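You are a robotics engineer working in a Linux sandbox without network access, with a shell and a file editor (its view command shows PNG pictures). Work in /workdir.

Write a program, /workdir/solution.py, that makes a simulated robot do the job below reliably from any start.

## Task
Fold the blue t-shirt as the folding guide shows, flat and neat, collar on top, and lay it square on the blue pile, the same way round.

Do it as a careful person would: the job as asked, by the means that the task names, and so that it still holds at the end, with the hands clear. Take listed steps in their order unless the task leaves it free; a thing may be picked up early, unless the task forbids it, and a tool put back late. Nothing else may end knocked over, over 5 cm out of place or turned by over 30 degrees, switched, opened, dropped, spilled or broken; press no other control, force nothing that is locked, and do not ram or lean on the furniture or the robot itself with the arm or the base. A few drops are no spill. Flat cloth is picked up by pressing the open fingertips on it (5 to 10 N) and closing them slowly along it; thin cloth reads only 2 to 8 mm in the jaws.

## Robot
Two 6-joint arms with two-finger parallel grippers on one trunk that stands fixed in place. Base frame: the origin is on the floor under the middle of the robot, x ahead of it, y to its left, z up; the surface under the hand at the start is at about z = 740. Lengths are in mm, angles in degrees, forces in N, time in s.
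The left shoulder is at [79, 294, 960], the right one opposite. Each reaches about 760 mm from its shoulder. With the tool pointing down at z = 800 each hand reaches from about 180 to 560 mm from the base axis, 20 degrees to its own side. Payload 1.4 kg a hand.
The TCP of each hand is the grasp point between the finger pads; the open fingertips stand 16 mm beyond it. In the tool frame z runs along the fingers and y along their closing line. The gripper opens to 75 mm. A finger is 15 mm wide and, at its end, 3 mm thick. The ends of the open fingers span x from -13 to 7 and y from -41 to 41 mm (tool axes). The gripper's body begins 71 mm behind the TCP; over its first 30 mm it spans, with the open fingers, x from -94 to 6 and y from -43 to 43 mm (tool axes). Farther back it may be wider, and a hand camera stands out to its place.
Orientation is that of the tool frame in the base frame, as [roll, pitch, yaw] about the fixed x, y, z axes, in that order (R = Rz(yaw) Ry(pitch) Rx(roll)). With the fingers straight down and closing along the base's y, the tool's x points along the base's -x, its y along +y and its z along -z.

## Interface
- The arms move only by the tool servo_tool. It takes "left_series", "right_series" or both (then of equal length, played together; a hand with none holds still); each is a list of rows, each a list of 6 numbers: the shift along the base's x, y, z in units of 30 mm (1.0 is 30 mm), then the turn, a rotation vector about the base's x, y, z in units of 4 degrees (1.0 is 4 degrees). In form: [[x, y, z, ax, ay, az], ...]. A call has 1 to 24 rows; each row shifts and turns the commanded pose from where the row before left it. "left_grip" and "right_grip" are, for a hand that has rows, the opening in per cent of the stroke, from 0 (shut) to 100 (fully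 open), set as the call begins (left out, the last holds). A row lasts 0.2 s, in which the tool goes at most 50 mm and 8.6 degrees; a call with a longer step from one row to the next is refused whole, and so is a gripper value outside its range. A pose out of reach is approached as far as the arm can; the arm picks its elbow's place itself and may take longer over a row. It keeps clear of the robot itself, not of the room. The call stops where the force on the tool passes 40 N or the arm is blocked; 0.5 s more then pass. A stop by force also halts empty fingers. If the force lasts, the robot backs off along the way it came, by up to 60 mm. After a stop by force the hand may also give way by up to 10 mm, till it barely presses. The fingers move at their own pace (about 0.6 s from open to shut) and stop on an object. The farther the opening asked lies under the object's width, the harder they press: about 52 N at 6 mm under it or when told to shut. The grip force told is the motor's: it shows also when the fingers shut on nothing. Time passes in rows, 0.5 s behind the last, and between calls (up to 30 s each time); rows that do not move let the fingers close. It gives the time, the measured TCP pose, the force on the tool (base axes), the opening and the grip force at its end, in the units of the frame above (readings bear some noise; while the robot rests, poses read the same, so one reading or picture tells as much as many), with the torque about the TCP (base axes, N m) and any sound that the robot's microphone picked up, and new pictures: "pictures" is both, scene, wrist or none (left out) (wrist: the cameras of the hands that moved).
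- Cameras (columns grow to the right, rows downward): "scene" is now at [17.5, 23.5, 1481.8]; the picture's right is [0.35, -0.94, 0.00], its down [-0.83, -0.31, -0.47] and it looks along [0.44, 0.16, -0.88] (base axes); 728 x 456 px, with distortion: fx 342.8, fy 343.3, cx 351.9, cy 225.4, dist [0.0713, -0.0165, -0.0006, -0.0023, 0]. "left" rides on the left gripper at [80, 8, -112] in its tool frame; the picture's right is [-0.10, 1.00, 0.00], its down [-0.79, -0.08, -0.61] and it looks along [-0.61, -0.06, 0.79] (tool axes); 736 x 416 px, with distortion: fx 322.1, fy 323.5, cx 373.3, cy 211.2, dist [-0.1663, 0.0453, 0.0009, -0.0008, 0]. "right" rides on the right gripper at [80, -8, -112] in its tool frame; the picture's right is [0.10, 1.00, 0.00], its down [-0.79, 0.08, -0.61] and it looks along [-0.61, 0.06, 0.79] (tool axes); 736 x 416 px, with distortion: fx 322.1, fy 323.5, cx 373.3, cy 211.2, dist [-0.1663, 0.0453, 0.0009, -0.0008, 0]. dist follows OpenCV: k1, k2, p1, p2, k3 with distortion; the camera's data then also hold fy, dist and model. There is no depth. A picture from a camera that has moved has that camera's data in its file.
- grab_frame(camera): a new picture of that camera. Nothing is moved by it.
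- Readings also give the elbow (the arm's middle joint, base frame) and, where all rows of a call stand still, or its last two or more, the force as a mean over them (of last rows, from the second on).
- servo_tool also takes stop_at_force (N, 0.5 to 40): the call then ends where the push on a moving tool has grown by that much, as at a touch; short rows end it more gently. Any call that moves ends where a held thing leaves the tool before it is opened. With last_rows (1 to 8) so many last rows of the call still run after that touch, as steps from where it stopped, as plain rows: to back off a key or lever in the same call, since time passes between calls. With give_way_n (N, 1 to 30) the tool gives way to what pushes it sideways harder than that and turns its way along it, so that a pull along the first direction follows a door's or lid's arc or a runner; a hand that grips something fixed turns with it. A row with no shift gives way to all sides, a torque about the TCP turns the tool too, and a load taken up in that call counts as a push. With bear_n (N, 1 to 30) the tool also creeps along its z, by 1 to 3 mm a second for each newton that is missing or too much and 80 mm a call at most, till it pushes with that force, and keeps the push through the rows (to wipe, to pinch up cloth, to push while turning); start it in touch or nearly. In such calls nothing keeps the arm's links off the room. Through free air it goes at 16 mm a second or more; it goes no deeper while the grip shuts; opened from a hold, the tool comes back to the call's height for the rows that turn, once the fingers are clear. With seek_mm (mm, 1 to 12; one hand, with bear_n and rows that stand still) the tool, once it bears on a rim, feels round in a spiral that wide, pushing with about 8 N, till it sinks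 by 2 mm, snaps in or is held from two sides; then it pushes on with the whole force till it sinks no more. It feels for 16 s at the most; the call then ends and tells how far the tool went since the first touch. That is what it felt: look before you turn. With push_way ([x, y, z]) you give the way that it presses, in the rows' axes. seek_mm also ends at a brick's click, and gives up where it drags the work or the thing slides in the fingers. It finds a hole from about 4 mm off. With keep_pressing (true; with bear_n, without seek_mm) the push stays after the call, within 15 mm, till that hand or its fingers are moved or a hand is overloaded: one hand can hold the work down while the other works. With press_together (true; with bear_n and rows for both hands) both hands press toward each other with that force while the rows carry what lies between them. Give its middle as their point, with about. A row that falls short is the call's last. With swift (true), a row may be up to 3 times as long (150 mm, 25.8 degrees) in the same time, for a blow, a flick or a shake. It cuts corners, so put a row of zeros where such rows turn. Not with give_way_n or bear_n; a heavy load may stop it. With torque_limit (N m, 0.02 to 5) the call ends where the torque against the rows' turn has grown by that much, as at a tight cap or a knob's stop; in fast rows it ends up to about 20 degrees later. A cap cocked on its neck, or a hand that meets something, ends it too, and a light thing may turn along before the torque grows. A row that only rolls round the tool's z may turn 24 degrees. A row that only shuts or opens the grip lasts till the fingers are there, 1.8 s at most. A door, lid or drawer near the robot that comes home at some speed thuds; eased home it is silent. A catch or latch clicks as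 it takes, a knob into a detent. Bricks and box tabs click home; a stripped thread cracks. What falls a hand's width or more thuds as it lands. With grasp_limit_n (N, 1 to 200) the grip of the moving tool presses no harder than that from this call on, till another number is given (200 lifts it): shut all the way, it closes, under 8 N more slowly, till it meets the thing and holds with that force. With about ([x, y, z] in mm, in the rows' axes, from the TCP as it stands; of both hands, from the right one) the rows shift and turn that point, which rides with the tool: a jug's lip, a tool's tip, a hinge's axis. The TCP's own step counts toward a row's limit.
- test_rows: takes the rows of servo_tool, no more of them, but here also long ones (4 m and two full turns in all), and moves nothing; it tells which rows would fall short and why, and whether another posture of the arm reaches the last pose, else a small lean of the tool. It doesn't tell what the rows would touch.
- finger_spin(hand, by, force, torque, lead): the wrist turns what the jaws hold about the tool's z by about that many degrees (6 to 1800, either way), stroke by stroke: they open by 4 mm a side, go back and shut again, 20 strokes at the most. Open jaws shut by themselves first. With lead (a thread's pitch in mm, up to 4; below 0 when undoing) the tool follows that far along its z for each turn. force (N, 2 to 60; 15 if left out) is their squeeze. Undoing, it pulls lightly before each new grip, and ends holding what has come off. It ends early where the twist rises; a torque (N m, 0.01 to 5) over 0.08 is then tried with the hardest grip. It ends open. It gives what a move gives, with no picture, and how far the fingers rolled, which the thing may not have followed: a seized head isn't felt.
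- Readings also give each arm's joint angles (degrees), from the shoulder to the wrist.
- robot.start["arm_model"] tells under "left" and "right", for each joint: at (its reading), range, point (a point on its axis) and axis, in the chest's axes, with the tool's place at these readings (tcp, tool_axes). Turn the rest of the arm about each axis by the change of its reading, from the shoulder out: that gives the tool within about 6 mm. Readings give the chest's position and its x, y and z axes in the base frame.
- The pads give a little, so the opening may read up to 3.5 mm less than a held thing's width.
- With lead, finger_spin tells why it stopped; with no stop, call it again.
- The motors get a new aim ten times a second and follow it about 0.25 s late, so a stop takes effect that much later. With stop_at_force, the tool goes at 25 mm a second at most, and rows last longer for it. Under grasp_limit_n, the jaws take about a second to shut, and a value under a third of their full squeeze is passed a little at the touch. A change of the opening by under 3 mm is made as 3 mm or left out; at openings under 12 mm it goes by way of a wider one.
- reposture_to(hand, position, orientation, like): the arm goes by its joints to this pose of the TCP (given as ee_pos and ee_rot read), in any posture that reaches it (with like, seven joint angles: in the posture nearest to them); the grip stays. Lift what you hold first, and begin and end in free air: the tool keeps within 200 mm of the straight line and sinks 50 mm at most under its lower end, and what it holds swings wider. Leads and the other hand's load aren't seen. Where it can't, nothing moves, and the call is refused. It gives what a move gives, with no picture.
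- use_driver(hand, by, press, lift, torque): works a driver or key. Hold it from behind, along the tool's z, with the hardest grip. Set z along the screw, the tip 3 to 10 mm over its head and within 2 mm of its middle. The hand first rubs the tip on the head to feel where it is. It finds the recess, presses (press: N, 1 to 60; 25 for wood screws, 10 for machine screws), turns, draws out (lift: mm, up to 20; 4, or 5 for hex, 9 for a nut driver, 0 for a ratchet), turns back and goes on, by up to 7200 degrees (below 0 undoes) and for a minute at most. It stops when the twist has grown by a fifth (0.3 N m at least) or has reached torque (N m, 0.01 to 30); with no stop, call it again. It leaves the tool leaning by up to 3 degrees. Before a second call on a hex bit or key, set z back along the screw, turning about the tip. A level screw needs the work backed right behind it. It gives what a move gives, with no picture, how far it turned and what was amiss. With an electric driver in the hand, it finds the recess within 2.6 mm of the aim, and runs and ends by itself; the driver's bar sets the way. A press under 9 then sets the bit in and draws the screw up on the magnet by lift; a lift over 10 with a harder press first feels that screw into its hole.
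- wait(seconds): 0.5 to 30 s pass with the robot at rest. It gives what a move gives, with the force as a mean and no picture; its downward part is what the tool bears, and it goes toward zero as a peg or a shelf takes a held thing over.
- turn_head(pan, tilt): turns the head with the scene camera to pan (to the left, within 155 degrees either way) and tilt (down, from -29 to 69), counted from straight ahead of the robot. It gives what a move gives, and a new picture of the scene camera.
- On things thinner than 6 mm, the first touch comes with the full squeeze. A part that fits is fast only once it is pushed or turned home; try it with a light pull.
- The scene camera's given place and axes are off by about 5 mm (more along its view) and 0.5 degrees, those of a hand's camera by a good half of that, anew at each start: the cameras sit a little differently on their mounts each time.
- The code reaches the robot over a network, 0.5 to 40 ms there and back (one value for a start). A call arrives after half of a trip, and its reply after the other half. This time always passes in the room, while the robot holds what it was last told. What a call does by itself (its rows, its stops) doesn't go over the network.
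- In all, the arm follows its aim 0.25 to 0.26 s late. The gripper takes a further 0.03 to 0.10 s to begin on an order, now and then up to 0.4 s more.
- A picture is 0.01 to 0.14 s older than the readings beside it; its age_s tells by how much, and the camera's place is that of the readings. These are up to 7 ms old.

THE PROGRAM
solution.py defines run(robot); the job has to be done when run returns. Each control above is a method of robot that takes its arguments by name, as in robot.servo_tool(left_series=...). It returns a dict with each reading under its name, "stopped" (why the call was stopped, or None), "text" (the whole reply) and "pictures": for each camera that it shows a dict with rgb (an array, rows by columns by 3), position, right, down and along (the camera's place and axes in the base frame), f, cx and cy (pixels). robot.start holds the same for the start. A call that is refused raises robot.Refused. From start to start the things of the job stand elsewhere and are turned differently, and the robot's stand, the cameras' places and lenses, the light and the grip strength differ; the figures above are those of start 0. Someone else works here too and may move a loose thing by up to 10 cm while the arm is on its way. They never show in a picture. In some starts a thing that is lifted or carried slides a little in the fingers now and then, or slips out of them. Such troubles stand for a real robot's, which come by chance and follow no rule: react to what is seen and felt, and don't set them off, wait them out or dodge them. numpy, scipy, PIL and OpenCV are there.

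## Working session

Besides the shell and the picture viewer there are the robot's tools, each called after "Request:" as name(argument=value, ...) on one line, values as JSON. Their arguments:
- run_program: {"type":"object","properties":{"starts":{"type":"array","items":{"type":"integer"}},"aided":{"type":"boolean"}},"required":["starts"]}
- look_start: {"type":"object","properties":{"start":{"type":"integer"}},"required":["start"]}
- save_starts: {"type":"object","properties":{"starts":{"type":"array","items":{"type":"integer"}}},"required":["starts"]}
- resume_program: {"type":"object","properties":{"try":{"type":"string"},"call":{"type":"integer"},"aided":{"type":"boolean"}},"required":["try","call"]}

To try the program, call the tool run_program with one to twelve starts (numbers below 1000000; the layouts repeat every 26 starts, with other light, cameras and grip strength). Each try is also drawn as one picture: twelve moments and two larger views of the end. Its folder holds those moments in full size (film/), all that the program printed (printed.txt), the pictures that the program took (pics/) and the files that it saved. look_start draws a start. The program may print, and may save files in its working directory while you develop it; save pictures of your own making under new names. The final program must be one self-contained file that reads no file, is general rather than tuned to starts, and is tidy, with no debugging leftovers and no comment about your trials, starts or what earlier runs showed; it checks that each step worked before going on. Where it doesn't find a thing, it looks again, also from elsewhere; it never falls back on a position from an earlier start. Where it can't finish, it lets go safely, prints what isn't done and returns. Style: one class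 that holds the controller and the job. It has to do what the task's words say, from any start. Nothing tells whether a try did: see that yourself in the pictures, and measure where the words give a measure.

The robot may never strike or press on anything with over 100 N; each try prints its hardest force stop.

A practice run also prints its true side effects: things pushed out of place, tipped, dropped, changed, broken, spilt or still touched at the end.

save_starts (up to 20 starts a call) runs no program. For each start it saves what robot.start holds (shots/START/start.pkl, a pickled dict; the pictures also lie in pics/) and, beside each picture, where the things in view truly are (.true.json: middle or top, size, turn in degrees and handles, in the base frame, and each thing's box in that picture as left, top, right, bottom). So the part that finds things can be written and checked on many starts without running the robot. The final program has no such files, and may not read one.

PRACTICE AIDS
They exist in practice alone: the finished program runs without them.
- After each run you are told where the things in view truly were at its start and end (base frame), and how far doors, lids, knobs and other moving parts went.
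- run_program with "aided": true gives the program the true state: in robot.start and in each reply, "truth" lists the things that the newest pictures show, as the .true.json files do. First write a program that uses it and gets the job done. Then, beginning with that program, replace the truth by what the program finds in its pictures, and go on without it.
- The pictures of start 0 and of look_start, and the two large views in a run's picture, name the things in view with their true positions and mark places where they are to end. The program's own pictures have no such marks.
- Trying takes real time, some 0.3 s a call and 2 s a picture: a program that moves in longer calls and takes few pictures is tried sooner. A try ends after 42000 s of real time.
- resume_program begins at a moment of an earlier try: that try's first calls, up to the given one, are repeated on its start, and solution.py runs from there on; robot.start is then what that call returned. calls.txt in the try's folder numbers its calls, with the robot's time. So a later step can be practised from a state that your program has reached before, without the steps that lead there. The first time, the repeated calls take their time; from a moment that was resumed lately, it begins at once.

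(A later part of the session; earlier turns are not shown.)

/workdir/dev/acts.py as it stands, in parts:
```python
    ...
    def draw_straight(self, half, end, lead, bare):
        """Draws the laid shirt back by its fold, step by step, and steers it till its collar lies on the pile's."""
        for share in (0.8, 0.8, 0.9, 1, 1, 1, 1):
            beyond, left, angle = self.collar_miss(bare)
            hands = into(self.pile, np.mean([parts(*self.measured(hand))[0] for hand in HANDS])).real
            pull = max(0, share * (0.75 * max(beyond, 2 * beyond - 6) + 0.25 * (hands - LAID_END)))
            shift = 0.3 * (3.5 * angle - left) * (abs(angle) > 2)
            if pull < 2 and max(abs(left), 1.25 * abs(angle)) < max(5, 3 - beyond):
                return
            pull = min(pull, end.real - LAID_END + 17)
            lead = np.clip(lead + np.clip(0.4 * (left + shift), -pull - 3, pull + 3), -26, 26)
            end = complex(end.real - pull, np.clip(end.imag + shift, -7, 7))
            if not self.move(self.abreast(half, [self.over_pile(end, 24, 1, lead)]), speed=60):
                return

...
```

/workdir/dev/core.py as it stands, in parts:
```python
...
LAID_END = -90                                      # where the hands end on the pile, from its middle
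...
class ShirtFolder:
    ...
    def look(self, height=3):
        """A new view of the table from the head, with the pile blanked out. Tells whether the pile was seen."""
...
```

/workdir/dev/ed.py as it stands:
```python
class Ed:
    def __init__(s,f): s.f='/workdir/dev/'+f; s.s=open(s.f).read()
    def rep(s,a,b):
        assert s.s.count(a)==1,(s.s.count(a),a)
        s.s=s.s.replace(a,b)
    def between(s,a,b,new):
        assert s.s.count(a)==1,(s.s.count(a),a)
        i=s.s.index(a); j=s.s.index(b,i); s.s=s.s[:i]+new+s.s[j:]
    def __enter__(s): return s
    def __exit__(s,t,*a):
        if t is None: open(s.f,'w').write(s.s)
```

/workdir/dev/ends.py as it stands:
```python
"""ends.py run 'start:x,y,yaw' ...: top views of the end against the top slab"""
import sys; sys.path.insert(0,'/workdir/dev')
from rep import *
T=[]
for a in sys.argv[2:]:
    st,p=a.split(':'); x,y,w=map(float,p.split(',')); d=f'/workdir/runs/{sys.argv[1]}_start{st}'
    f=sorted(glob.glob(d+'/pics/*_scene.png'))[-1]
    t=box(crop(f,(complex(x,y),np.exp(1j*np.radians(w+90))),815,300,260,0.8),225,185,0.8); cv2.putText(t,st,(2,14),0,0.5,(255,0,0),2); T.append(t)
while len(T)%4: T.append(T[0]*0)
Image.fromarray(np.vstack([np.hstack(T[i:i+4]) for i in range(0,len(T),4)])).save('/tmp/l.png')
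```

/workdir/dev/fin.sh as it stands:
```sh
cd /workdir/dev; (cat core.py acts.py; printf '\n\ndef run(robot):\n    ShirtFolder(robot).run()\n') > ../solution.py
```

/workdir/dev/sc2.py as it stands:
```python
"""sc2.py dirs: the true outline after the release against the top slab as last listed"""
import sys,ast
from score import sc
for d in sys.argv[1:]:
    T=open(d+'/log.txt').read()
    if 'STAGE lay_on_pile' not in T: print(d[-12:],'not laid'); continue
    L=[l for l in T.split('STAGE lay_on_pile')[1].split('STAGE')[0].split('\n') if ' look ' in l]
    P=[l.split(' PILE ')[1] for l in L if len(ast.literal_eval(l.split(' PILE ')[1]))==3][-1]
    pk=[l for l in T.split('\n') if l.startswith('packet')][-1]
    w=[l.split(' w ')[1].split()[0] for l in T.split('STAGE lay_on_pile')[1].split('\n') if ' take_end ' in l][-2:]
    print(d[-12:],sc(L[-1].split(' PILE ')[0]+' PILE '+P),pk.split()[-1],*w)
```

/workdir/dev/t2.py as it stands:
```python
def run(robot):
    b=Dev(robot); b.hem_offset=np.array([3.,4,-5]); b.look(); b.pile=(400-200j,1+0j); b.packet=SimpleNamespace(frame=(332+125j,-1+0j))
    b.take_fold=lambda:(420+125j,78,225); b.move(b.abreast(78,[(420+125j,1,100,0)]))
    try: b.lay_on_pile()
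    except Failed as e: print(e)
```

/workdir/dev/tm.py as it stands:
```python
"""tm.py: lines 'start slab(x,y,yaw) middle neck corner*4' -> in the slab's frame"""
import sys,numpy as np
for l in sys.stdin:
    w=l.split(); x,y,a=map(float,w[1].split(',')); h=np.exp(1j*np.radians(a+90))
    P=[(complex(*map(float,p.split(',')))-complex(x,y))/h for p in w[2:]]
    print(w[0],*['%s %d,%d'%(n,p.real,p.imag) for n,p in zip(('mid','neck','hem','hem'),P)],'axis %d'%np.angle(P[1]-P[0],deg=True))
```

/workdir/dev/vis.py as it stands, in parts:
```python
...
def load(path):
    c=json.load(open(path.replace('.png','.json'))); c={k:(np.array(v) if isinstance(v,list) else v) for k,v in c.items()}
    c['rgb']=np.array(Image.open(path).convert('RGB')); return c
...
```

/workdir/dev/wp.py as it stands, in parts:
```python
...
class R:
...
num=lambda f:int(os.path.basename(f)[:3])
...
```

```bash
cd /workdir/runs; ls 118_start1001; tail -25 118_start1001/printed.txt | cut -c1-200; cat ../dev/p13.py | head -40; cat ../dev/ly.py | head -40
```

```text
calls.txt
film
film.png
log.txt
pics
printed.txt
solution.py
state_003.pkl
state_019.pkl
state_035.pkl
state_050.pkl
state_068.pkl
state_090.pkl
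state_097.pkl
state_119.pkl
def run(robot):
    b=Dev(robot); b.put_pile_back=lambda:None; b.run()
"""ly.py dirs: packet features, the misses while laying, re-lays, and the outcome"""
import sys,glob,os,pickle; sys.path.insert(0,'/workdir/dev')
from wp import S,R,num,load,np
def one(d):
  try:
    r=R(); f=S.ShirtFolder(r)
    Ls=set(map(num,glob.glob(d+'/pics/*_left.png'))); Rs=set(map(num,glob.glob(d+'/pics/*_right.png')))
    F=sorted(glob.glob(d+'/pics/*_scene.png')); n=sorted(Ls&Rs)[-1]
    r.pic=load([p for p in F if num(p)<n][-1]); f.look(); f.see_packet(-1); bare=f.view(r.pic,65).edge; P=f.pile
    c=f.packet.cloth; slant=c.real[abs(c.imag-62)<5].min()-c.real[abs(c.imag+62)<5].min()
    tips=[max(c[(s*c.imag>25)],key=lambda p:p.real) for s in (1,-1)]
    G=[p for p in F if num(p)>n]; k=[i for i in range(1,len(G)) if num(G[i])==num(G[i-1])+1]
    if not k: return None
    M=[]
    for p in G[:k[0]]: r.pic=load(p); M.append((num(p),)+tuple(int(round(v)) for v in f.collar_miss(bare)))
    relay=[i for i in range(1,len(M)-1) if M[i][0]-M[i-1][0]>2]
    try: f.check_laid(bare)
    except S.Failed: pass
    e=S.into(P,f.view(r.pic,70).edge); e=e[abs(e.imag)<200]
    pr=[(int(e.imag[abs(e.real-u)<5].max(initial=0)),int(e.imag[abs(e.real-u)<5].min(initial=0))) for u in (-70,0,65)]
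    return dict(d=d[-12:-9]+'/'+d[-3:],pile=P,packet=f.packet.frame,slant=slant,tips=tips,M=M,relay=relay,pr=pr,up=f.uppermost)
  except Exception as e: return None
def show(x):
    M=x['M']; t=x['tips']; m=lambda v:'%3d,%3d,%3d'%v[1:]
    print(x['d'],'%d %3d'%(x['pile'][0].real,np.angle(x['pile'][1],deg=True)),'sl%3d neck%3d,%3d'%(x['slant'],(t[0]+t[1]).imag/2,np.angle((t[0]-t[1])/1j,deg=True)),'|',m(M[0]),*['RE '+m(M[i]) for i in x['relay']],'| end',m(M[-1]),'w',x['pr'][2][0]-x['pr'][2][1],'R',x['pr'][0][1],'up %d'%x['up'][0].imag)
if __name__=='__main__':
    from multiprocessing import Pool
    res=[x for x in Pool(2).map(one,sys.argv[1:]) if x]; pickle.dump(res,open('/tmp/ly.pkl','wb'))
    for x in sorted(res,key=lambda x:x['M'][0][3]): show(x)
```

```bash
cd /workdir/runs; for d in 118_start*; do echo $d; grep -i -E "miss|beyond|collar" $d/log.txt | cut -c1-120 | head -12; done; cd ../dev; python3 sc2.py ../runs/118_start* 2>&1 | cut -c1-200
```

```text
118_start1001
pile 434,-191 11deg MISS [  9. -16.  -5.]
pile 434,-191 11deg MISS [ 12. -14.  -4.]
pile 434,-191 11deg MISS [ 14. -13.  -2.]
pile 434,-191 11deg MISS [ -4. -12.   2.]
pile 434,-191 11deg MISS [ -7. -12.   2.]
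pile 434,-191 11deg MISS [ -7. -12.   3.]
pile 434,-191 11deg MISS [-9. -2.  3.]
pile 434,-191 11deg MISS [-10.  -2.   3.]
118_start1002
pile 375,-186 -2deg MISS [10.  9.  3.]
pile 375,-186 -2deg MISS [6. 6. 1.]
pile 375,-186 -2deg MISS [-1.  3.  0.]
pile 375,-186 -2deg MISS [-1.  3.  0.]
118_start862
pile 406,-198 5deg MISS [ 9. -9. -2.]
pile 406,-198 5deg MISS [ 5. -2.  1.]
pile 406,-198 5deg MISS [7. 0. 2.]
pile 406,-198 5deg MISS [ 6. -1.  1.]
pile 406,-198 5deg MISS [ 4. -1.  2.]
pile 406,-198 5deg MISS [ 3. -1.  2.]
pile 406,-198 5deg MISS [ 4. -2.  2.]
118_start900
pile 304,-182 -3deg MISS [ 6. -1. -1.]
pile 304,-182 -3deg MISS [ 8. -2. -2.]
pile 304,-182 -3deg MISS [ 7. -4. -3.]
pile 304,-182 -3deg MISS [-2. -3. -1.]
pile 304,-182 -3deg MISS [-2. -3. -2.]
118_start923
pile 437,-199 6deg MISS [  9. -13.   0.]
pile 437,-199 6deg MISS [ 10. -13.   1.]
pile 437,-199 6deg MISS [ 1. -0.  3.]
pile 437,-199 6deg MISS [ 3. -3.  4.]
118_start949
pile 427,-190 9deg MISS [ 2. -1.  2.]
pile 427,-190 9deg MISS [ 1. -2.  1.]
pile 427,-190 9deg MISS [ 4. -4.  3.]
pile 427,-190 9deg MISS [ 5. -6.  2.]
pile 427,-190 9deg MISS [ 5. -3.  2.]
pile 427,-190 9deg MISS [-1.  3.  2.]
pile 427,-190 9deg MISS [-1.  4.  2.]
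118_start953
pile 328,-194 -4deg MISS [ 11. -14.  -7.]
pile 328,-194 -4deg MISS [ 10. -19.  -4.]
pile 328,-194 -4deg MISS [ 11. -17.  -2.]
pile 328,-194 -4deg MISS [  3. -11.  -1.]
pile 328,-194 -4deg MISS [ 0. -8.  0.]
pile 328,-194 -4deg MISS [ 1. -7.  0.]
pile 328,-194 -4deg MISS [ 0. -8.  0.]
pile 328,-194 -4deg MISS [-0. -7.  0.]
118_start961
pile 324,-193 3deg MISS [  8. -13.  -1.]
pile 324,-193 3deg MISS [  7. -11.  -1.]
pile 324,-193 3deg MISS [11. -3. -1.]
pile 324,-193 3deg MISS [14.  3.  1.]
pile 324,-193 3deg MISS [3. 5. 3.]
pile 324,-193 3deg MISS [3. 5. 3.]
118_start966
pile 401,-197 2deg MISS [ 12. -14.  -5.]
pile 401,-197 2deg MISS [ 7. -9. -4.]
pile 401,-197 2deg MISS [ 5. -5. -1.]
pile 401,-197 2deg MISS [ 3. -3.  1.]
pile 401,-197 2deg MISS [ 2. -3.  2.]
pile 401,-197 2deg MISS [ 2. -5.  1.]
118_start974
pile 403,-204 10deg MISS [ 9. -7. -2.]
pile 403,-204 10deg MISS [ 10. -10.  -3.]
pile 403,-204 10deg MISS [-0. -7.  1.]
pile 403,-204 10deg MISS [-3. -5.  2.]
pile 403,-204 10deg MISS [-3. -5.  2.]
118_start978
pile 310,-180 -2deg MISS [3. 1. 1.]
pile 310,-180 -2deg MISS [2. 3. 1.]
pile 310,-180 -2deg MISS [-0.  2.  1.]
pile 310,-180 -2deg MISS [-4. -0.  0.]
pile 310,-180 -2deg MISS [-3. -1. -1.]
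118_start993
pile 438,-202 12deg MISS [ 12. -10.   0.]
pile 438,-202 12deg MISS [14. -8.  0.]
pile 438,-202 12deg MISS [ -1. -10.   1.]
pile 438,-202 12deg MISS [ -1. -14.   2.]
pile 438,-202 12deg MISS [-6. -9.  2.]
pile 438,-202 12deg MISS [-6. -9.  3.]
18_start1001 230x181 y  -6 rot   4 far -15 near  28 L   2 R   5 neck  -5 worst 28 top 840 (236+181j) 5.1 6.2
18_start1002 226x171 y   2 rot   1 far  -1 near   5 L  -4 R  -8 neck  -5 worst 13 top 845 (234+170j) 5.9 6.4
118_start862 218x189 y  -1 rot   2 far   1 near -11 L   6 R   1 neck   1 worst 11 top 839 (220+184j) 4.5 5.4
118_start900 225x176 y  -6 rot  -1 far  -3 near   1 L  -4 R  14 neck   8 worst 14 top 837 (223+176j) 6.6 5.2
118_start923 210x179 y  -4 rot   1 far  -1 near -14 L  -6 R   2 neck  10 worst 14 top 843 (224+184j) 3.9 5.1
118_start949 228x175 y  -1 rot   2 far   0 near   2 L  -1 R  -3 neck  10 worst 10 top 834 (223+170j) 6.0 5.8
118_start953 217x184 y  -4 rot   0 far  -5 near   0 L  -4 R   5 neck  -5 worst  7 top 845 (226+187j) 3.6 5.6
118_start961 223x174 y   5 rot   2 far  -1 near   0 L   7 R -11 neck -15 worst 15 top 842 (232+179j) 4.4 4.0
118_start966 216x176 y  -8 rot   4 far   2 near  -4 L  -3 R   5 neck  -1 worst  8 top 846 (218+180j) 5.0 6.3
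118_start974 219x184 y  -4 rot   2 far  -6 near  -2 L   9 R   9 neck  -4 worst  9 top 835 (223+177j) 6.5 5.7
118_start978 215x174 y  -1 rot  -1 far  -3 near  -6 L  -1 R   6 neck   6 worst 10 top 842 (221+169j) 6.1 3.6
118_start993 230x177 y  -3 rot   0 far -11 near  17 L   0 R   8 neck   8 worst 17 top 839 (233+183j) 5.5 5.5
```

```bash
cd /workdir/runs; grep -B3 -A3 "MISS" 118_start1001/log.txt | cut -c1-220 | tail -32; cat ../dev/sc2.py | head -40
```

```text
136 look {'centre': [430.0, -210.0, 816.0], 'corners': [[333.0, -131.0, 818.0], [364.0, -311.0, 836.0], [556.0, -290.0, 785.0], [536.0, -104.0, 808.0]], 'top_z': 844.0, 'own_corners': [[505.0, -152.0, 807.0], [490.0, -23
pile 434,-191 11deg MISS [ 12. -14.  -4.]
137 draw_straight l t 177.9 [ 315.1 -137.3  840.8] off [ 7.5 -9.5  4.1] F [3.6, -3.8, 1.5] cop - w 4.9  
137 draw_straight r t 177.9 [ 372.7 -283.6  832.7] off [ 0.5  3.3 -4.1] F [1.1, 1.0, -0.1] cop - w 5.9  
138 look {'centre': [417.0, -209.0, 816.0], 'corners': [[315.0, -134.0, 818.0], [355.0, -312.0, 837.0], [549.0, -285.0, 793.0], [517.0, -97.0, 810.0]], 'top_z': 845.0, 'own_corners': [[488.0, -146.0, 807.0], [479.0, -231
pile 434,-191 11deg MISS [ 14. -13.  -2.]
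139 draw_straight l t 179.3 [ 293.1 -142.   838.4] off [  5.6 -10.4   1.7] F [1.1, -2.8, 0.0] cop - w 4.9  
139 draw_straight r t 179.3 [ 360.4 -285.2  832.8] off [-2.   3.6 -4. ] F [1.9, -0.9, -0.6] cop - w 5.9  
140 look {'centre': [398.0, -208.0, 816.0], 'corners': [[293.0, -138.0, 815.0], [343.0, -314.0, 836.0], [536.0, -276.0, 807.0], [489.0, -90.0, 811.0]], 'top_z': 844.0, 'own_corners': [[464.0, -140.0, 807.0], [461.0, -225
pile 434,-191 11deg MISS [ -4. -12.   2.]
141 draw_straight l t 180.5 [ 289.9 -141.5  838.5] off [ 5.3 -9.4  1.8] F [3.0, -4.3, -0.5] cop - w 4.9  
141 draw_straight r t 180.5 [ 360.7 -283.8  831.8] off [-4.6  4.4 -5. ] F [-2.9, 2.0, 1.0] cop - w 5.9  
142 look {'centre': [396.0, -207.0, 816.0], 'corners': [[290.0, -137.0, 815.0], [343.0, -313.0, 835.0], [535.0, -275.0, 808.0], [486.0, -89.0, 810.0]], 'top_z': 843.0, 'own_corners': [[462.0, -139.0, 807.0], [460.0, -224
pile 434,-191 11deg MISS [ -7. -12.   2.]
143 draw_straight l t 181.7 [ 288.8 -142.1  838.1] off [ 4.9 -9.8  1.4] F [1.7, -3.4, 0.1] cop - w 4.9  
143 draw_straight r t 181.7 [ 362.4 -284.1  832. ] off [-3.6  4.  -4.8] F [-2.5, 2.5, 1.1] cop - w 5.9  
144 look {'centre': [396.0, -207.0, 816.0], 'corners': [[289.0, -138.0, 815.0], [345.0, -314.0, 835.0], [535.0, -274.0, 809.0], [485.0, -88.0, 810.0]], 'top_z': 844.0, 'own_corners': [[461.0, -139.0, 807.0], [460.0, -224
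pile 434,-191 11deg MISS [ -7. -12.   3.]
145 draw_straight l t 182.8 [ 287.3 -136.1  838. ] off [  4.6 -10.4   1.3] F [2.0, -5.3, 0.1] cop - w 4.9  
145 draw_straight r t 182.8 [ 360.5 -276.7  831.6] off [-4.3  4.9 -5.2] F [0.7, 0.6, 0.1] cop - w 5.9  
146 look {'centre': [393.0, -204.0, 816.0], 'corners': [[287.0, -132.0, 815.0], [343.0, -307.0, 835.0], [528.0, -277.0, 805.0], [483.0, -85.0, 810.0]], 'top_z': 843.0, 'own_corners': [[458.0, -137.0, 807.0], [458.0, -221
pile 434,-191 11deg MISS [-9. -2.  3.]
147 lay_on_pile.stay l t 184.2 [ 284.6 -129.3  834.8] off [ 1.9 -3.6 -1.9] F [1.0, -3.7, -0.6] cop - w 31.9  
147 lay_on_pile.stay r t 184.2 [ 361.9 -278.7  831.7] off [-2.9  2.9 -5.1] F [1.1, -1.1, -1.0] cop - w 32.1  
148 lay_on_pile l t 184.9 [ 274.1 -129.1  845.6] off [ 1.3 -1.5 -5.1] F [-0.2, 1.5, -1.6] cop - w 31.9  
--
149 park l t 189.0 [259.4 469.9 945.9] off [-0.6 -0.1 -4.1] F [2.2, 1.8, 0.7] cop - w 31.9  
149 park r t 189.0 [ 201.3 -600.5  943.9] off [ 1.3 -0.5 -6.1] F [-1.0, 2.8, -1.2] cop - w 32.1  
150 look {'centre': [393.0, -206.0, 815.0], 'corners': [[276.0, -149.0, 807.0], [329.0, -312.0, 827.0], [532.0, -270.0, 810.0], [483.0, -85.0, 809.0]], 'top_z': 840.0, 'own_corners': [[458.0, -137.0, 807.0], [459.0, -221
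pile 434,-191 11deg MISS [-10.  -2.   3.]
151 look {'centre': [393.0, -206.0, 815.0], 'corners': [[276.0, -149.0, 807.0], [329.0, -312.0, 827.0], [532.0, -270.0, 810.0], [483.0, -85.0, 809.0]], 'top_z': 840.0, 'own_corners': [[458.0, -137.0, 807.0], [459.0, -221
pile 441,-207 16deg True
"""sc2.py dirs: the true outline after the release against the top slab as last listed"""
import sys,ast
from score import sc
for d in sys.argv[1:]:
    T=open(d+'/log.txt').read()
    if 'STAGE lay_on_pile' not in T: print(d[-12:],'not laid'); continue
    L=[l for l in T.split('STAGE lay_on_pile')[1].split('STAGE')[0].split('\n') if ' look ' in l]
    P=[l.split(' PILE ')[1] for l in L if len(ast.literal_eval(l.split(' PILE ')[1]))==3][-1]
    pk=[l for l in T.split('\n') if l.startswith('packet')][-1]
    w=[l.split(' w ')[1].split()[0] for l in T.split('STAGE lay_on_pile')[1].split('\n') if ' take_end ' in l][-2:]
    print(d[-12:],sc(L[-1].split(' PILE ')[0]+' PILE '+P),pk.split()[-1],*w)
```

```bash
cd /workdir/dev; cat > /tmp/e.py <<'E'
from ed import Ed
with Ed('acts.py') as e:
    e.rep("< max(5, 3 - beyond):", "< max(5, 4 - 1.5 * beyond):")
    e.rep("pull = min(pull, end.real - LAID_END + 17)", "pull = min(pull, 12, end.real - LAID_END + 17)")
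E
PYTHONPATH=. python3 /tmp/e.py && sh mk.sh t2.py && python3 fake.py 24 /workdir/runs/075_start758/pics/003_scene.png 2>&1 | tail -3; sh fin.sh; awk 'length>120' ../solution.py | wc -l; cp acts.py acts_v23.py; cp core.py core_v23.py; grep -n "def draw_straight" -A14 ../solution.py; tail -4 ../solution.py; python3 -m pyflakes ../solution.py 2>&1 | head
```

```text
the shirt did not come to lie square on the pile
time 26.999999999999993
0
919:    def draw_straight(self, half, end, lead, bare):
920-        """Draws the laid shirt back by its fold, step by step, and steers it till its collar lies on the pile's."""
921-        for share in (0.8, 0.8, 0.9, 1, 1, 1, 1):
922-            beyond, left, angle = self.collar_miss(bare)
923-            hands = into(self.pile, np.mean([parts(*self.measured(hand))[0] for hand in HANDS])).real
924-            pull = max(0, share * (0.75 * max(beyond, 2 * beyond - 6) + 0.25 * (hands - LAID_END)))
925-            shift = 0.3 * (3.5 * angle - left) * (abs(angle) > 2)
926-            if pull < 2 and max(abs(left), 1.25 * abs(angle)) < max(5, 4 - 1.5 * beyond):
927-                return
928-            pull = min(pull, 12, end.real - LAID_END + 17)
929-            lead = np.clip(lead + np.clip(0.4 * (left + shift), -pull - 3, pull + 3), -26, 26)
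930-            end = complex(end.real - pull, np.clip(end.imag + shift, -7, 7))
931-            if not self.move(self.abreast(half, [self.over_pile(end, 24, 1, lead)]), speed=60):
932-                return
933-


def run(robot):
    ShirtFolder(robot).run()
python3.13: No module named pyflakes
```

Request:
run_program(starts=[1005,1006,1007,1008,1009,1010,1011,1012,1013,1014,1015,1016])

```text
start 1005: the program ran to its end; ended at 275 s after 199 calls; force stops 0; side effects: none; picture: runs/119_start1005/film.png
truly, at the start (base frame, mm): blue t-shirt middle [426.0, 153.0, 742.0], its own corners (two of the hem, then the upper outer ends) [[191.0, -8.0, 742.0], [199.0, 325.0, 742.0], [547.0, 403.0, 743.0], [535.0, -102.0, 743.0]], the middle of its top edge [629.0, 148.0, 742.0], 100% lying open; folded blue t-shirt middle [330.0, -279.0, 792.0], turned -84.0 degrees; folded blue t-shirt middle [336.0, -280.0, 771.0], turned -83.0 degrees; folded blue t-shirt middle [342.0, -276.0, 750.0], turned -86.0 degrees
truly, at the end (base frame, mm): blue t-shirt middle [312.0, -279.0, 817.0], its own corners (two of the hem, then the upper outer ends) [[402.0, -249.0, 811.0], [380.0, -332.0, 808.0], [348.0, -226.0, 818.0], [340.0, -326.0, 820.0]], the middle of its top edge [434.0, -277.0, 804.0], 28% lying open; folded blue t-shirt middle [329.0, -276.0, 792.0], turned -92.0 degrees; folded blue t-shirt middle [333.0, -282.0, 771.0], turned -91.0 degrees; folded blue t-shirt middle [339.0, -280.0, 750.0], turned -90.0 degrees

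start 1006: the program ran to its end; ended at 223 s after 166 calls; force stops 0; side effects: none; picture: runs/119_start1006/film.png
truly, at the start (base frame, mm): blue t-shirt middle [498.0, 87.0, 742.0], its own corners (two of the hem, then the upper outer ends) [[283.0, -102.0, 742.0], [250.0, 230.0, 742.0], [587.0, 349.0, 743.0], [637.0, -153.0, 743.0]], the middle of its top edge [699.0, 107.0, 742.0], 100% lying open; folded blue t-shirt middle [479.0, -363.0, 792.0], turned -88.0 degrees; folded blue t-shirt middle [486.0, -364.0, 771.0], turned -87.0 degrees; folded blue t-shirt middle [491.0, -358.0, 750.0], turned -89.0 degrees
truly, at the end (base frame, mm): blue t-shirt middle [464.0, -358.0, 818.0], its own corners (two of the hem, then the upper outer ends) [[555.0, -334.0, 809.0], [562.0, -380.0, 807.0], [498.0, -300.0, 818.0], [489.0, -421.0, 812.0]], the middle of its top edge [583.0, -368.0, 804.0], 26% lying open; folded blue t-shirt middle [484.0, -354.0, 792.0], turned -90.0 degrees; folded blue t-shirt middle [491.0, -354.0, 771.0], turned -89.0 degrees; folded blue t-shirt middle [496.0, -354.0, 750.0], turned -90.0 degrees

start 1007: the program ran to its end; ended at 487 s after 410 calls; force stops 0; side effects: family pile was pushed out of place; picture: runs/119_start1007/film.png
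truly, at the start (base frame, mm): blue t-shirt middle [444.0, -82.0, 742.0], its own corners (two of the hem, then the upper outer ends) [[209.0, -244.0, 742.0], [215.0, 89.0, 742.0], [563.0, 168.0, 743.0], [553.0, -337.0, 743.0]], the middle of its top edge [646.0, -86.0, 742.0], 100% lying open; folded blue t-shirt middle [329.0, -523.0, 792.0], turned -119.0 degrees; folded blue t-shirt middle [327.0, -528.0, 771.0], turned -118.0 degrees; folded blue t-shirt middle [334.0, -524.0, 750.0], turned -121.0 degrees
truly, at the end (base frame, mm): blue t-shirt middle [343.0, 118.0, 753.0], its own corners (two of the hem, then the upper outer ends) [[251.0, 144.0, 744.0], [258.0, 117.0, 746.0], [339.0, 146.0, 753.0], [308.0, 60.0, 753.0]], the middle of its top edge [227.0, 157.0, 742.0], 27% lying open; folded blue t-shirt middle [277.0, -656.0, 792.0], turned -115.0 degrees; folded blue t-shirt middle [277.0, -664.0, 771.0], turned -113.0 degrees; folded blue t-shirt middle [282.0, -661.0, 750.0], turned -115.0 degrees
The job is not finished: the pile cannot be pushed to its place
Tidying up is not finished: the pile cannot be pushed to its place

start 1008: the program ran to its end; ended at 240 s after 181 calls; force stops 0; side effects: none; picture: runs/119_start1008/film.png
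truly, at the start (base frame, mm): blue t-shirt middle [431.0, 130.0, 742.0], its own corners (two of the hem, then the upper outer ends) [[222.0, -64.0, 742.0], [180.0, 266.0, 742.0], [513.0, 395.0, 743.0], [576.0, -106.0, 743.0]], the middle of its top edge [632.0, 156.0, 742.0], 100% lying open; folded blue t-shirt middle [303.0, -322.0, 792.0], turned -77.0 degrees; folded blue t-shirt middle [309.0, -323.0, 771.0], turned -76.0 degrees; folded blue t-shirt middle [313.0, -315.0, 750.0], turned -79.0 degrees
truly, at the end (base frame, mm): blue t-shirt middle [294.0, -325.0, 815.0], its own corners (two of the hem, then the upper outer ends) [[385.0, -259.0, 807.0], [384.0, -385.0, 806.0], [351.0, -311.0, 816.0], [338.0, -366.0, 810.0]], the middle of its top edge [411.0, -326.0, 804.0], 28% lying open; folded blue t-shirt middle [306.0, -325.0, 792.0], turned -86.0 degrees; folded blue t-shirt middle [313.0, -327.0, 771.0], turned -84.0 degrees; folded blue t-shirt middle [318.0, -325.0, 750.0], turned -85.0 degrees

start 1009: the program ran to its end; ended at 215 s after 162 calls; force stops 0; side effects: none; picture: runs/119_start1009/film.png
truly, at the start (base frame, mm): blue t-shirt middle [478.0, 24.0, 742.0], its own corners (two of the hem, then the upper outer ends) [[260.0, -160.0, 742.0], [234.0, 172.0, 742.0], [572.0, 284.0, 743.0], [612.0, -219.0, 743.0]], the middle of its top edge [680.0, 40.0, 742.0], 100% lying open; folded blue t-shirt middle [416.0, -446.0, 792.0], turned -98.0 degrees; folded blue t-shirt middle [419.0, -456.0, 771.0], turned -96.0 degrees; folded blue t-shirt middle [424.0, -453.0, 750.0], turned -99.0 degrees
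truly, at the end (base frame, mm): blue t-shirt middle [415.0, -434.0, 817.0], its own corners (two of the hem, then the upper outer ends) [[509.0, -414.0, 809.0], [494.0, -461.0, 811.0], [468.0, -386.0, 825.0], [432.0, -472.0, 815.0]], the middle of its top edge [534.0, -428.0, 804.0], 28% lying open; folded blue t-shirt middle [429.0, -430.0, 792.0], turned -89.0 degrees; folded blue t-shirt middle [435.0, -431.0, 771.0], turned -88.0 degrees; folded blue t-shirt middle [439.0, -430.0, 750.0], turned -88.0 degrees

start 1010: the program ran to its end; ended at 218 s after 162 calls; force stops 0; side effects: none; picture: runs/119_start1010/film.png
truly, at the start (base frame, mm): blue t-shirt middle [492.0, -5.0, 742.0], its own corners (two of the hem, then the upper outer ends) [[291.0, -208.0, 742.0], [235.0, 120.0, 742.0], [562.0, 263.0, 743.0], [647.0, -234.0, 743.0]], the middle of its top edge [691.0, 30.0, 742.0], 100% lying open; folded blue t-shirt middle [465.0, -432.0, 792.0], turned -125.0 degrees; folded blue t-shirt middle [462.0, -436.0, 771.0], turned -124.0 degrees; folded blue t-shirt middle [470.0, -435.0, 750.0], turned -127.0 degrees
truly, at the end (base frame, mm): blue t-shirt middle [455.0, -425.0, 817.0], its own corners (two of the hem, then the upper outer ends) [[547.0, -445.0, 807.0], [482.0, -514.0, 806.0], [523.0, -428.0, 823.0], [469.0, -489.0, 818.0]], the middle of its top edge [544.0, -506.0, 804.0], 30% lying open; folded blue t-shirt middle [470.0, -436.0, 792.0], turned -132.0 degrees; folded blue t-shirt middle [467.0, -439.0, 771.0], turned -130.0 degrees; folded blue t-shirt middle [471.0, -441.0, 750.0], turned -130.0 degrees

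start 1011: the program ran to its end; ended at 231 s after 177 calls; force stops 0; side effects: none; picture: runs/119_start1011/film.png
truly, at the start (base frame, mm): blue t-shirt middle [429.0, 38.0, 742.0], its own corners (two of the hem, then the upper outer ends) [[201.0, -133.0, 742.0], [194.0, 200.0, 742.0], [539.0, 293.0, 743.0], [549.0, -211.0, 743.0]], the middle of its top edge [632.0, 43.0, 742.0], 100% lying open; folded blue t-shirt middle [374.0, -425.0, 792.0], turned -65.0 degrees; folded blue t-shirt middle [379.0, -434.0, 771.0], turned -64.0 degrees; folded blue t-shirt middle [382.0, -426.0, 750.0], turned -67.0 degrees
truly, at the end (base frame, mm): blue t-shirt middle [367.0, -413.0, 816.0], its own corners (two of the hem, then the upper outer ends) [[414.0, -322.0, 805.0], [448.0, -422.0, 807.0], [390.0, -347.0, 822.0], [428.0, -437.0, 823.0]], the middle of its top edge [476.0, -349.0, 804.0], 30% lying open; folded blue t-shirt middle [384.0, -400.0, 792.0], turned -61.0 degrees; folded blue t-shirt middle [388.0, -406.0, 771.0], turned -59.0 degrees; folded blue t-shirt middle [390.0, -405.0, 750.0], turned -59.0 degrees

start 1012: the program ran to its end; ended at 255 s after 185 calls; force stops 0; side effects: none; picture: runs/119_start1012/film.png
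truly, at the start (base frame, mm): blue t-shirt middle [454.0, -22.0, 742.0], its own corners (two of the hem, then the upper outer ends) [[218.0, -183.0, 742.0], [227.0, 150.0, 742.0], [573.0, 227.0, 742.0], [563.0, -277.0, 743.0]], the middle of its top edge [657.0, -27.0, 742.0], 100% lying open; folded blue t-shirt middle [338.0, -425.0, 792.0], turned -98.0 degrees; folded blue t-shirt middle [340.0, -433.0, 771.0], turned -97.0 degrees; folded blue t-shirt middle [346.0, -430.0, 750.0], turned -100.0 degrees
truly, at the end (base frame, mm): blue t-shirt middle [292.0, -428.0, 817.0], its own corners (two of the hem, then the upper outer ends) [[389.0, -400.0, 807.0], [330.0, -481.0, 806.0], [361.0, -417.0, 814.0], [331.0, -494.0, 805.0]], the middle of its top edge [412.0, -460.0, 804.0], 29% lying open; folded blue t-shirt middle [317.0, -430.0, 792.0], turned -107.0 degrees; folded blue t-shirt middle [318.0, -444.0, 771.0], turned -106.0 degrees; folded blue t-shirt middle [322.0, -443.0, 750.0], turned -106.0 degrees

start 1013: the program ran to its end; ended at 256 s after 194 calls; force stops 0; side effects: none; picture: runs/119_start1013/film.png
truly, at the start (base frame, mm): blue t-shirt middle [440.0, 33.0, 742.0], its own corners (two of the hem, then the upper outer ends) [[222.0, -151.0, 742.0], [196.0, 181.0, 742.0], [535.0, 294.0, 743.0], [574.0, -210.0, 743.0]], the middle of its top edge [642.0, 49.0, 742.0], 100% lying open; folded blue t-shirt middle [317.0, -274.0, 792.0], turned -85.0 degrees; folded blue t-shirt middle [324.0, -278.0, 771.0], turned -84.0 degrees; folded blue t-shirt middle [328.0, -273.0, 750.0], turned -87.0 degrees
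truly, at the end (base frame, mm): blue t-shirt middle [300.0, -255.0, 819.0], its own corners (two of the hem, then the upper outer ends) [[361.0, -238.0, 808.0], [360.0, -302.0, 810.0], [340.0, -205.0, 824.0], [359.0, -300.0, 815.0]], the middle of its top edge [430.0, -253.0, 804.0], 28% lying open; folded blue t-shirt middle [324.0, -259.0, 792.0], turned -84.0 degrees; folded blue t-shirt middle [331.0, -261.0, 771.0], turned -83.0 degrees; folded blue t-shirt middle [336.0, -262.0, 750.0], turned -85.0 degrees

start 1014: the program ran to its end; ended at 248 s after 186 calls; force stops 0; side effects: none; picture: runs/119_start1014/film.png
truly, at the start (base frame, mm): blue t-shirt middle [562.0, 113.0, 742.0], its own corners (two of the hem, then the upper outer ends) [[316.0, -31.0, 742.0], [347.0, 300.0, 742.0], [699.0, 354.0, 743.0], [653.0, -148.0, 743.0]], the middle of its top edge [764.0, 95.0, 742.0], 100% lying open; folded blue t-shirt middle [414.0, -334.0, 792.0], turned -110.0 degrees; folded blue t-shirt middle [413.0, -345.0, 771.0], turned -109.0 degrees; folded blue t-shirt middle [420.0, -339.0, 750.0], turned -112.0 degrees
truly, at the end (base frame, mm): blue t-shirt middle [396.0, -341.0, 817.0], its own corners (two of the hem, then the upper outer ends) [[519.0, -336.0, 809.0], [458.0, -404.0, 812.0], [437.0, -297.0, 819.0], [439.0, -394.0, 823.0]], the middle of its top edge [510.0, -368.0, 804.0], 29% lying open; folded blue t-shirt middle [413.0, -340.0, 792.0], turned -111.0 degrees; folded blue t-shirt middle [414.0, -350.0, 771.0], turned -109.0 degrees; folded blue t-shirt middle [419.0, -348.0, 750.0], turned -109.0 degrees

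start 1015: the program ran to its end; ended at 231 s after 169 calls; force stops 0; side effects: none; picture: runs/119_start1015/film.png
truly, at the start (base frame, mm): blue t-shirt middle [520.0, 118.0, 742.0], its own corners (two of the hem, then the upper outer ends) [[339.0, -103.0, 742.0], [253.0, 218.0, 742.0], [565.0, 391.0, 743.0], [696.0, -96.0, 743.0]], the middle of its top edge [715.0, 170.0, 742.0], 100% lying open; folded blue t-shirt middle [438.0, -241.0, 792.0], turned -85.0 degrees; folded blue t-shirt middle [444.0, -244.0, 771.0], turned -84.0 degrees; folded blue t-shirt middle [450.0, -240.0, 750.0], turned -87.0 degrees
truly, at the end (base frame, mm): blue t-shirt middle [425.0, -239.0, 818.0], its own corners (two of the hem, then the upper outer ends) [[513.0, -204.0, 807.0], [488.0, -276.0, 807.0], [449.0, -198.0, 830.0], [432.0, -243.0, 812.0]], the middle of its top edge [547.0, -228.0, 804.0], 28% lying open

start 1016: the program ran to its end; ended at 247 s after 184 calls; force stops 0; side effects: none; picture: runs/119_start1016/film.png
truly, at the start (base frame, mm): blue t-shirt middle [412.0, -55.0, 742.0], its own corners (two of the hem, then the upper outer ends) [[192.0, -237.0, 742.0], [169.0, 95.0, 742.0], [509.0, 204.0, 743.0], [543.0, -299.0, 743.0]], the middle of its top edge [614.0, -42.0, 742.0], 100% lying open; folded blue t-shirt middle [481.0, -470.0, 792.0], turned -91.0 degrees; folded blue t-shirt middle [484.0, -478.0, 771.0], turned -90.0 degrees; folded blue t-shirt middle [490.0, -474.0, 750.0], turned -93.0 degrees
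truly, at the end (base frame, mm): blue t-shirt middle [456.0, -468.0, 815.0], its own corners (two of the hem, then the upper outer ends) [[546.0, -449.0, 807.0], [537.0, -522.0, 807.0], [498.0, -420.0, 816.0], [489.0, -526.0, 816.0]], the middle of its top edge [576.0, -455.0, 804.0], 28% lying open; folded blue t-shirt middle [475.0, -471.0, 792.0], turned -88.0 degrees; folded blue t-shirt middle [482.0, -474.0, 771.0], turned -87.0 degrees; folded blue t-shirt middle [487.0, -478.0, 750.0], turned -90.0 degrees
```

```bash
cd /workdir/dev; cat > /tmp/r119.txt <<'E'
1005 329,-276,-92 312,-279 434,-277 402,-249 380,-332
1006 484,-354,-90 464,-358 583,-368 555,-334 562,-380
1008 306,-325,-86 294,-325 411,-326 385,-259 384,-385
1009 429,-430,-89 415,-434 534,-428 509,-414 494,-461
1010 470,-436,-132 455,-425 544,-506 547,-445 482,-514
1011 384,-400,-61 367,-413 476,-349 414,-322 448,-422
1012 317,-430,-107 292,-428 412,-460 389,-400 330,-481
1013 324,-259,-84 300,-255 430,-253 361,-238 360,-302
1014 413,-340,-111 396,-341 510,-368 519,-336 458,-404
1016 475,-471,-88 456,-468 576,-455 546,-449 537,-522
E
python3 tm.py < /tmp/r119.txt; python3 ends.py 119 $(awk '{print $1":"$2}' /tmp/r119.txt) 1015:442,-238,-85
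```

```text
1005 mid -16,-3 neck 104,2 hem 72,29 hem 52,-54 axis 2
1006 mid -20,-4 neck 99,-14 hem 71,20 hem 78,-26 axis -4
1008 mid -11,0 neck 104,-8 hem 83,60 hem 73,-65 axis -4
1009 mid -14,-3 neck 105,0 hem 80,14 hem 64,-32 axis 1
1010 mid -18,-1 neck 101,-2 hem 63,44 hem 61,-49 axis 0
1011 mid -21,-3 neck 105,0 hem 64,53 hem 45,-50 axis 1
1012 mid -24,-5 neck 99,0 hem 60,49 hem 27,-44 axis 2
1013 mid -23,6 neck 106,-5 hem 38,17 hem 31,-46 axis -5
1014 mid -15,-7 neck 100,8 hem 97,41 hem 64,-43 axis 7
1016 mid -18,3 neck 101,12 hem 71,19 hem 60,-53 axis 4
```

View /tmp/l.png

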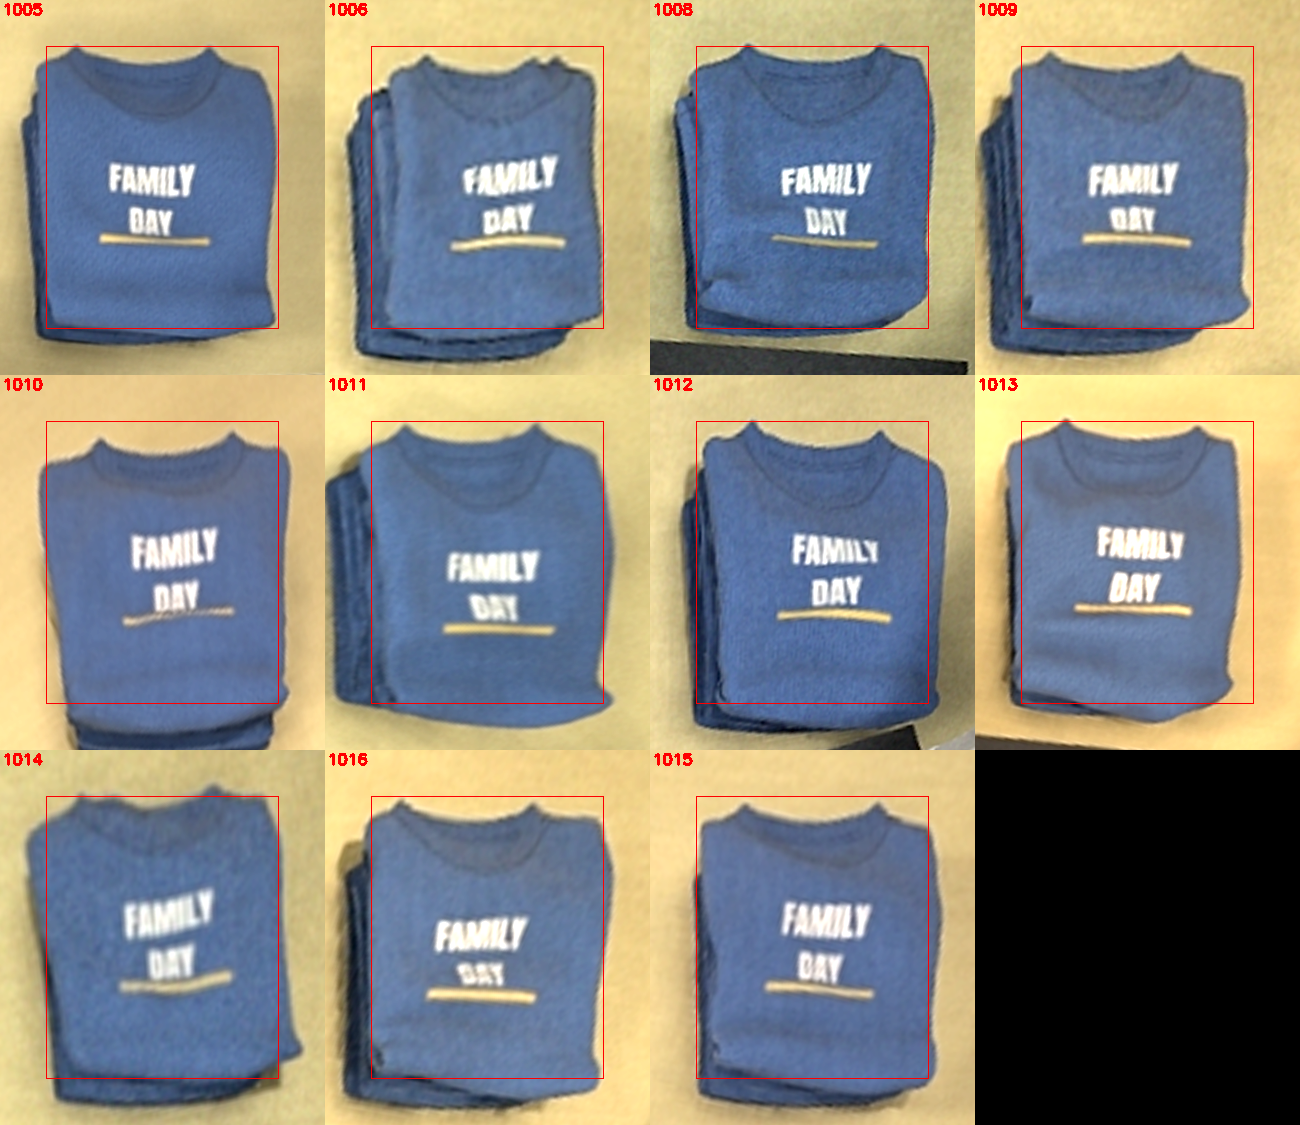

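View /workdir/runs/119_start1007/film.png

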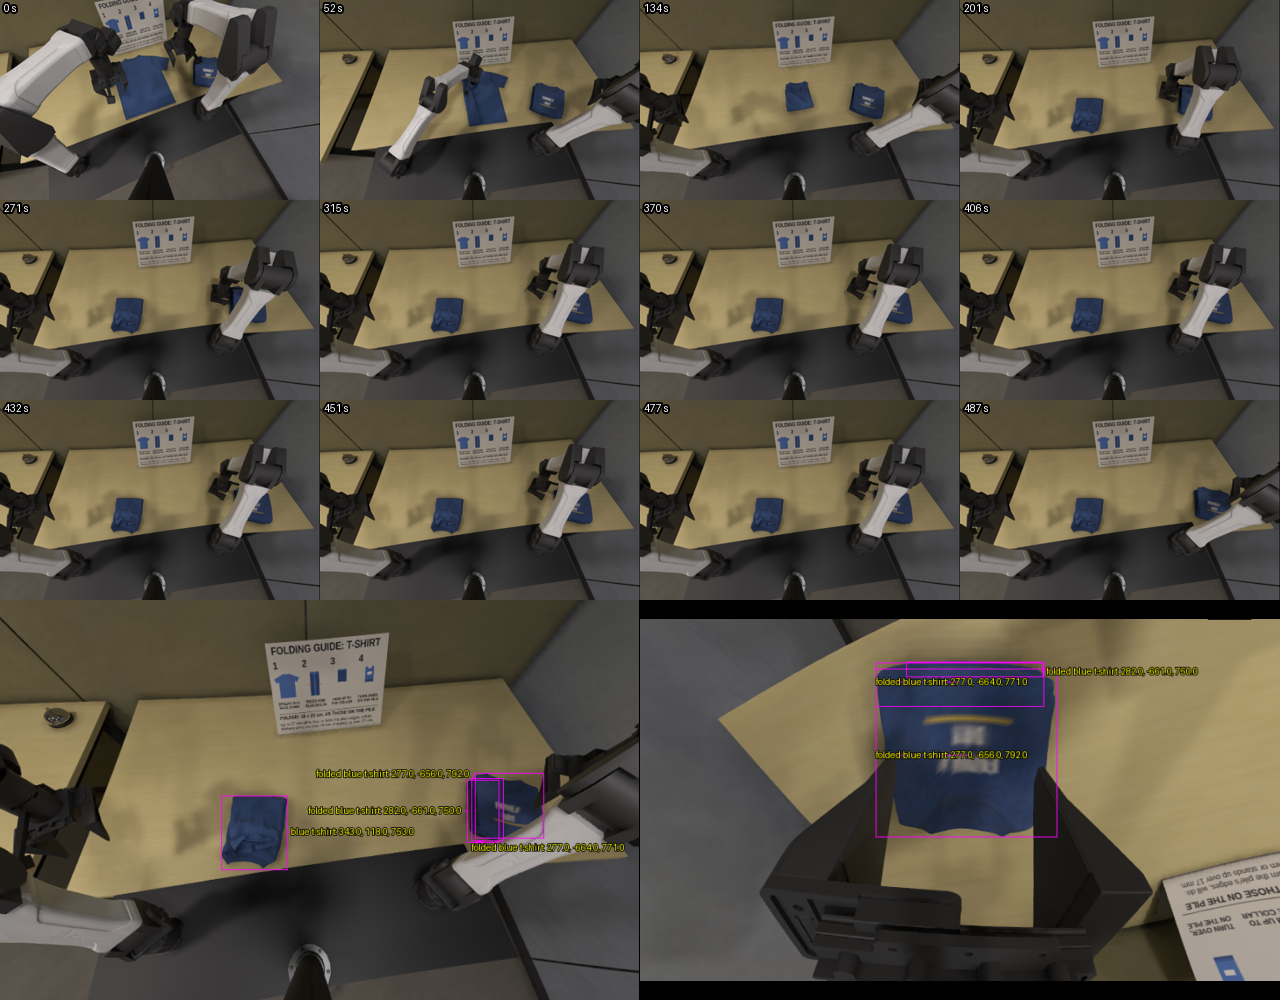

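```bash
cd /workdir/dev; cat wp.py | head -30; ls ../runs/119_start1007/pics | grep -c scene; cat > /tmp/p7.py <<'E'
import sys,glob; sys.path.insert(0,'/workdir/dev')
from wp import S,R,num,load,np
d='/workdir/runs/119_start1007'
r=R(); f=S.ShirtFolder(r)
for p in sorted(glob.glob(d+'/pics/*_scene.png')):
    r.pic=load(p); s=f.look()
    print(num(p),s,np.round(f.pile[0]) if f.pile else None, round(np.angle(f.pile[1],deg=True)) if f.pile else None)
E
python3 /tmp/p7.py | tr '\n' ';'; ls -d ../runs/*_start* | awk -F start '{if ($2%26==19) print $0}' | tr '\n' ' '
```

```text
"""wp.py dirs: half-width profiles from any run's pictures, stage by stage"""
import sys,glob,os,pickle; sys.path.insert(0,'/workdir/dev'); sys.path.insert(0,'/workdir')
from vis import load
import numpy as np, importlib.util
src=open('/workdir/dev/core.py').read()+open('/workdir/dev/acts.py').read(); S=type(sys)('S'); exec(src,S.__dict__)
class R:
    start=pickle.load(open(sorted(glob.glob('/workdir/shots/*/start.pkl'))[0],'rb'))
    def grab_frame(s,camera): return {'pictures':{'scene':s.pic}}
num=lambda f:int(os.path.basename(f)[:3])
def one(d):
    r=R(); f=S.ShirtFolder(r); o=[]
    Ls=sorted(map(num,glob.glob(d+'/pics/*_left.png')))[1:]; Rs=sorted(map(num,glob.glob(d+'/pics/*_right.png')))[1:]
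    both=min(set(Ls)&set(Rs),default=999)
    F=[p for p in sorted(glob.glob(d+'/pics/*_scene.png'))[2:] if num(p)<both]
    for p in F:
        n=num(p); r.pic=load(p); f.look()
        if n>Ls[0]: f.halves[1]=None
        if n>Rs[0]: f.halves[-1]=None
        if n==max(num(q) for q in F if num(q)<Ls[0]) or n<Ls[0]: f.find_shirt(); continue
        last=[max(num(q) for q in F if num(q)<m) for m in Ls[1:]+Rs if m<=both]
        if n in last:
            f.find_shirt()
            side=1 if n<Rs[0] else -1
            pr=lambda s:[int(f.rim(s).imag[abs(f.rim(s).real-u)<3].max(initial=0)) for u in (15,60,130,215,300,380)]
            o.append((side,pr(side)))
    o.append((1,pr(1)))
    return d[-3:]+' %d '%(int(d[-3:])%26)+'%d,%d '%(f.shirt[0].real,f.shirt[0].imag)+' '.join('LR'[s<0]+str(p if p[4]<150 else p[:2]).replace(',','') for s,p in o)
if __name__=='__main__':
    from multiprocessing import Pool
    print('\n'.join(Pool(4).map(one,sys.argv[1:])))
126
0 True (325-520j) -33;2 True (321-530j) -27;3 True (321-530j) -28;15 True (321-530j) -28;32 True (322-528j) -30;46 True (322-528j) -30;54 True (321-530j) -27;71 True (321-530j) -28;85 True (321-529j) -28;93 True (322-528j) -30;111 False (322-528j) -30;113 True (281-552j) -94;118 True (322-526j) -32;127 True (321-531j) -27;138 True (322-529j) -30;146 False (322-529j) -30;153 False (322-529j) -30;160 False (322-529j) -30;163 True (310-555j) -27;171 False (310-555j) -27;179 False (310-555j) -27;186 False (310-555j) -27;189 True (300-582j) -25;197 False (300-582j) -25;204 False (300-582j) -25;212 False (300-582j) -25;215 True (291-608j) -25;223 False (291-608j) -25;231 False (291-608j) -25;239 False (291-608j) -25;242 True (280-635j) -24;250 False (280-635j) -24;257 False (280-635j) -24;265 False (280-635j) -24;268 True (267-608j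) 41;276 False (267-608j) 41;284 False (267-608j) 41;292 False (267-608j) 41;295 True (279-617j) 48;303 False (279-617j) 48;309 False (279-617j) 48;315 False (279-617j) 48;318 True (280-618j) 48;325 False (280-618j) 48;332 False (280-618j) 48;339 False (280-618j) 48;342 True (280-618j) 48;348 False (280-618j) 48;355 False (280-618j) 48;361 False (280-618j) 48;364 True (280-618j) 48;370 False (280-618j) 48;377 False (280-618j) 48;383 False (280-618j) 48;386 True (279-617j) 48;393 False (279-617j) 48;399 False (279-617j) 48;405 False (279-617j) 48;408 True (280-618j) 48;416 False (280-618j) 48;422 False (280-618j) 48;428 False (280-618j) 48;431 True (278-617j) 48;../runs/051_start19 ../runs/063_start747 ../runs/071_start799 ../runs/072_start799 ../runs/079_start903 ../runs/080_start903 ../runs/100_start903 ../runs/101_start929 ../runs/110_start903 ../runs/111_start955 ../runs/112_start123 ../runs/113_start799 ../runs/119_start1007 
```

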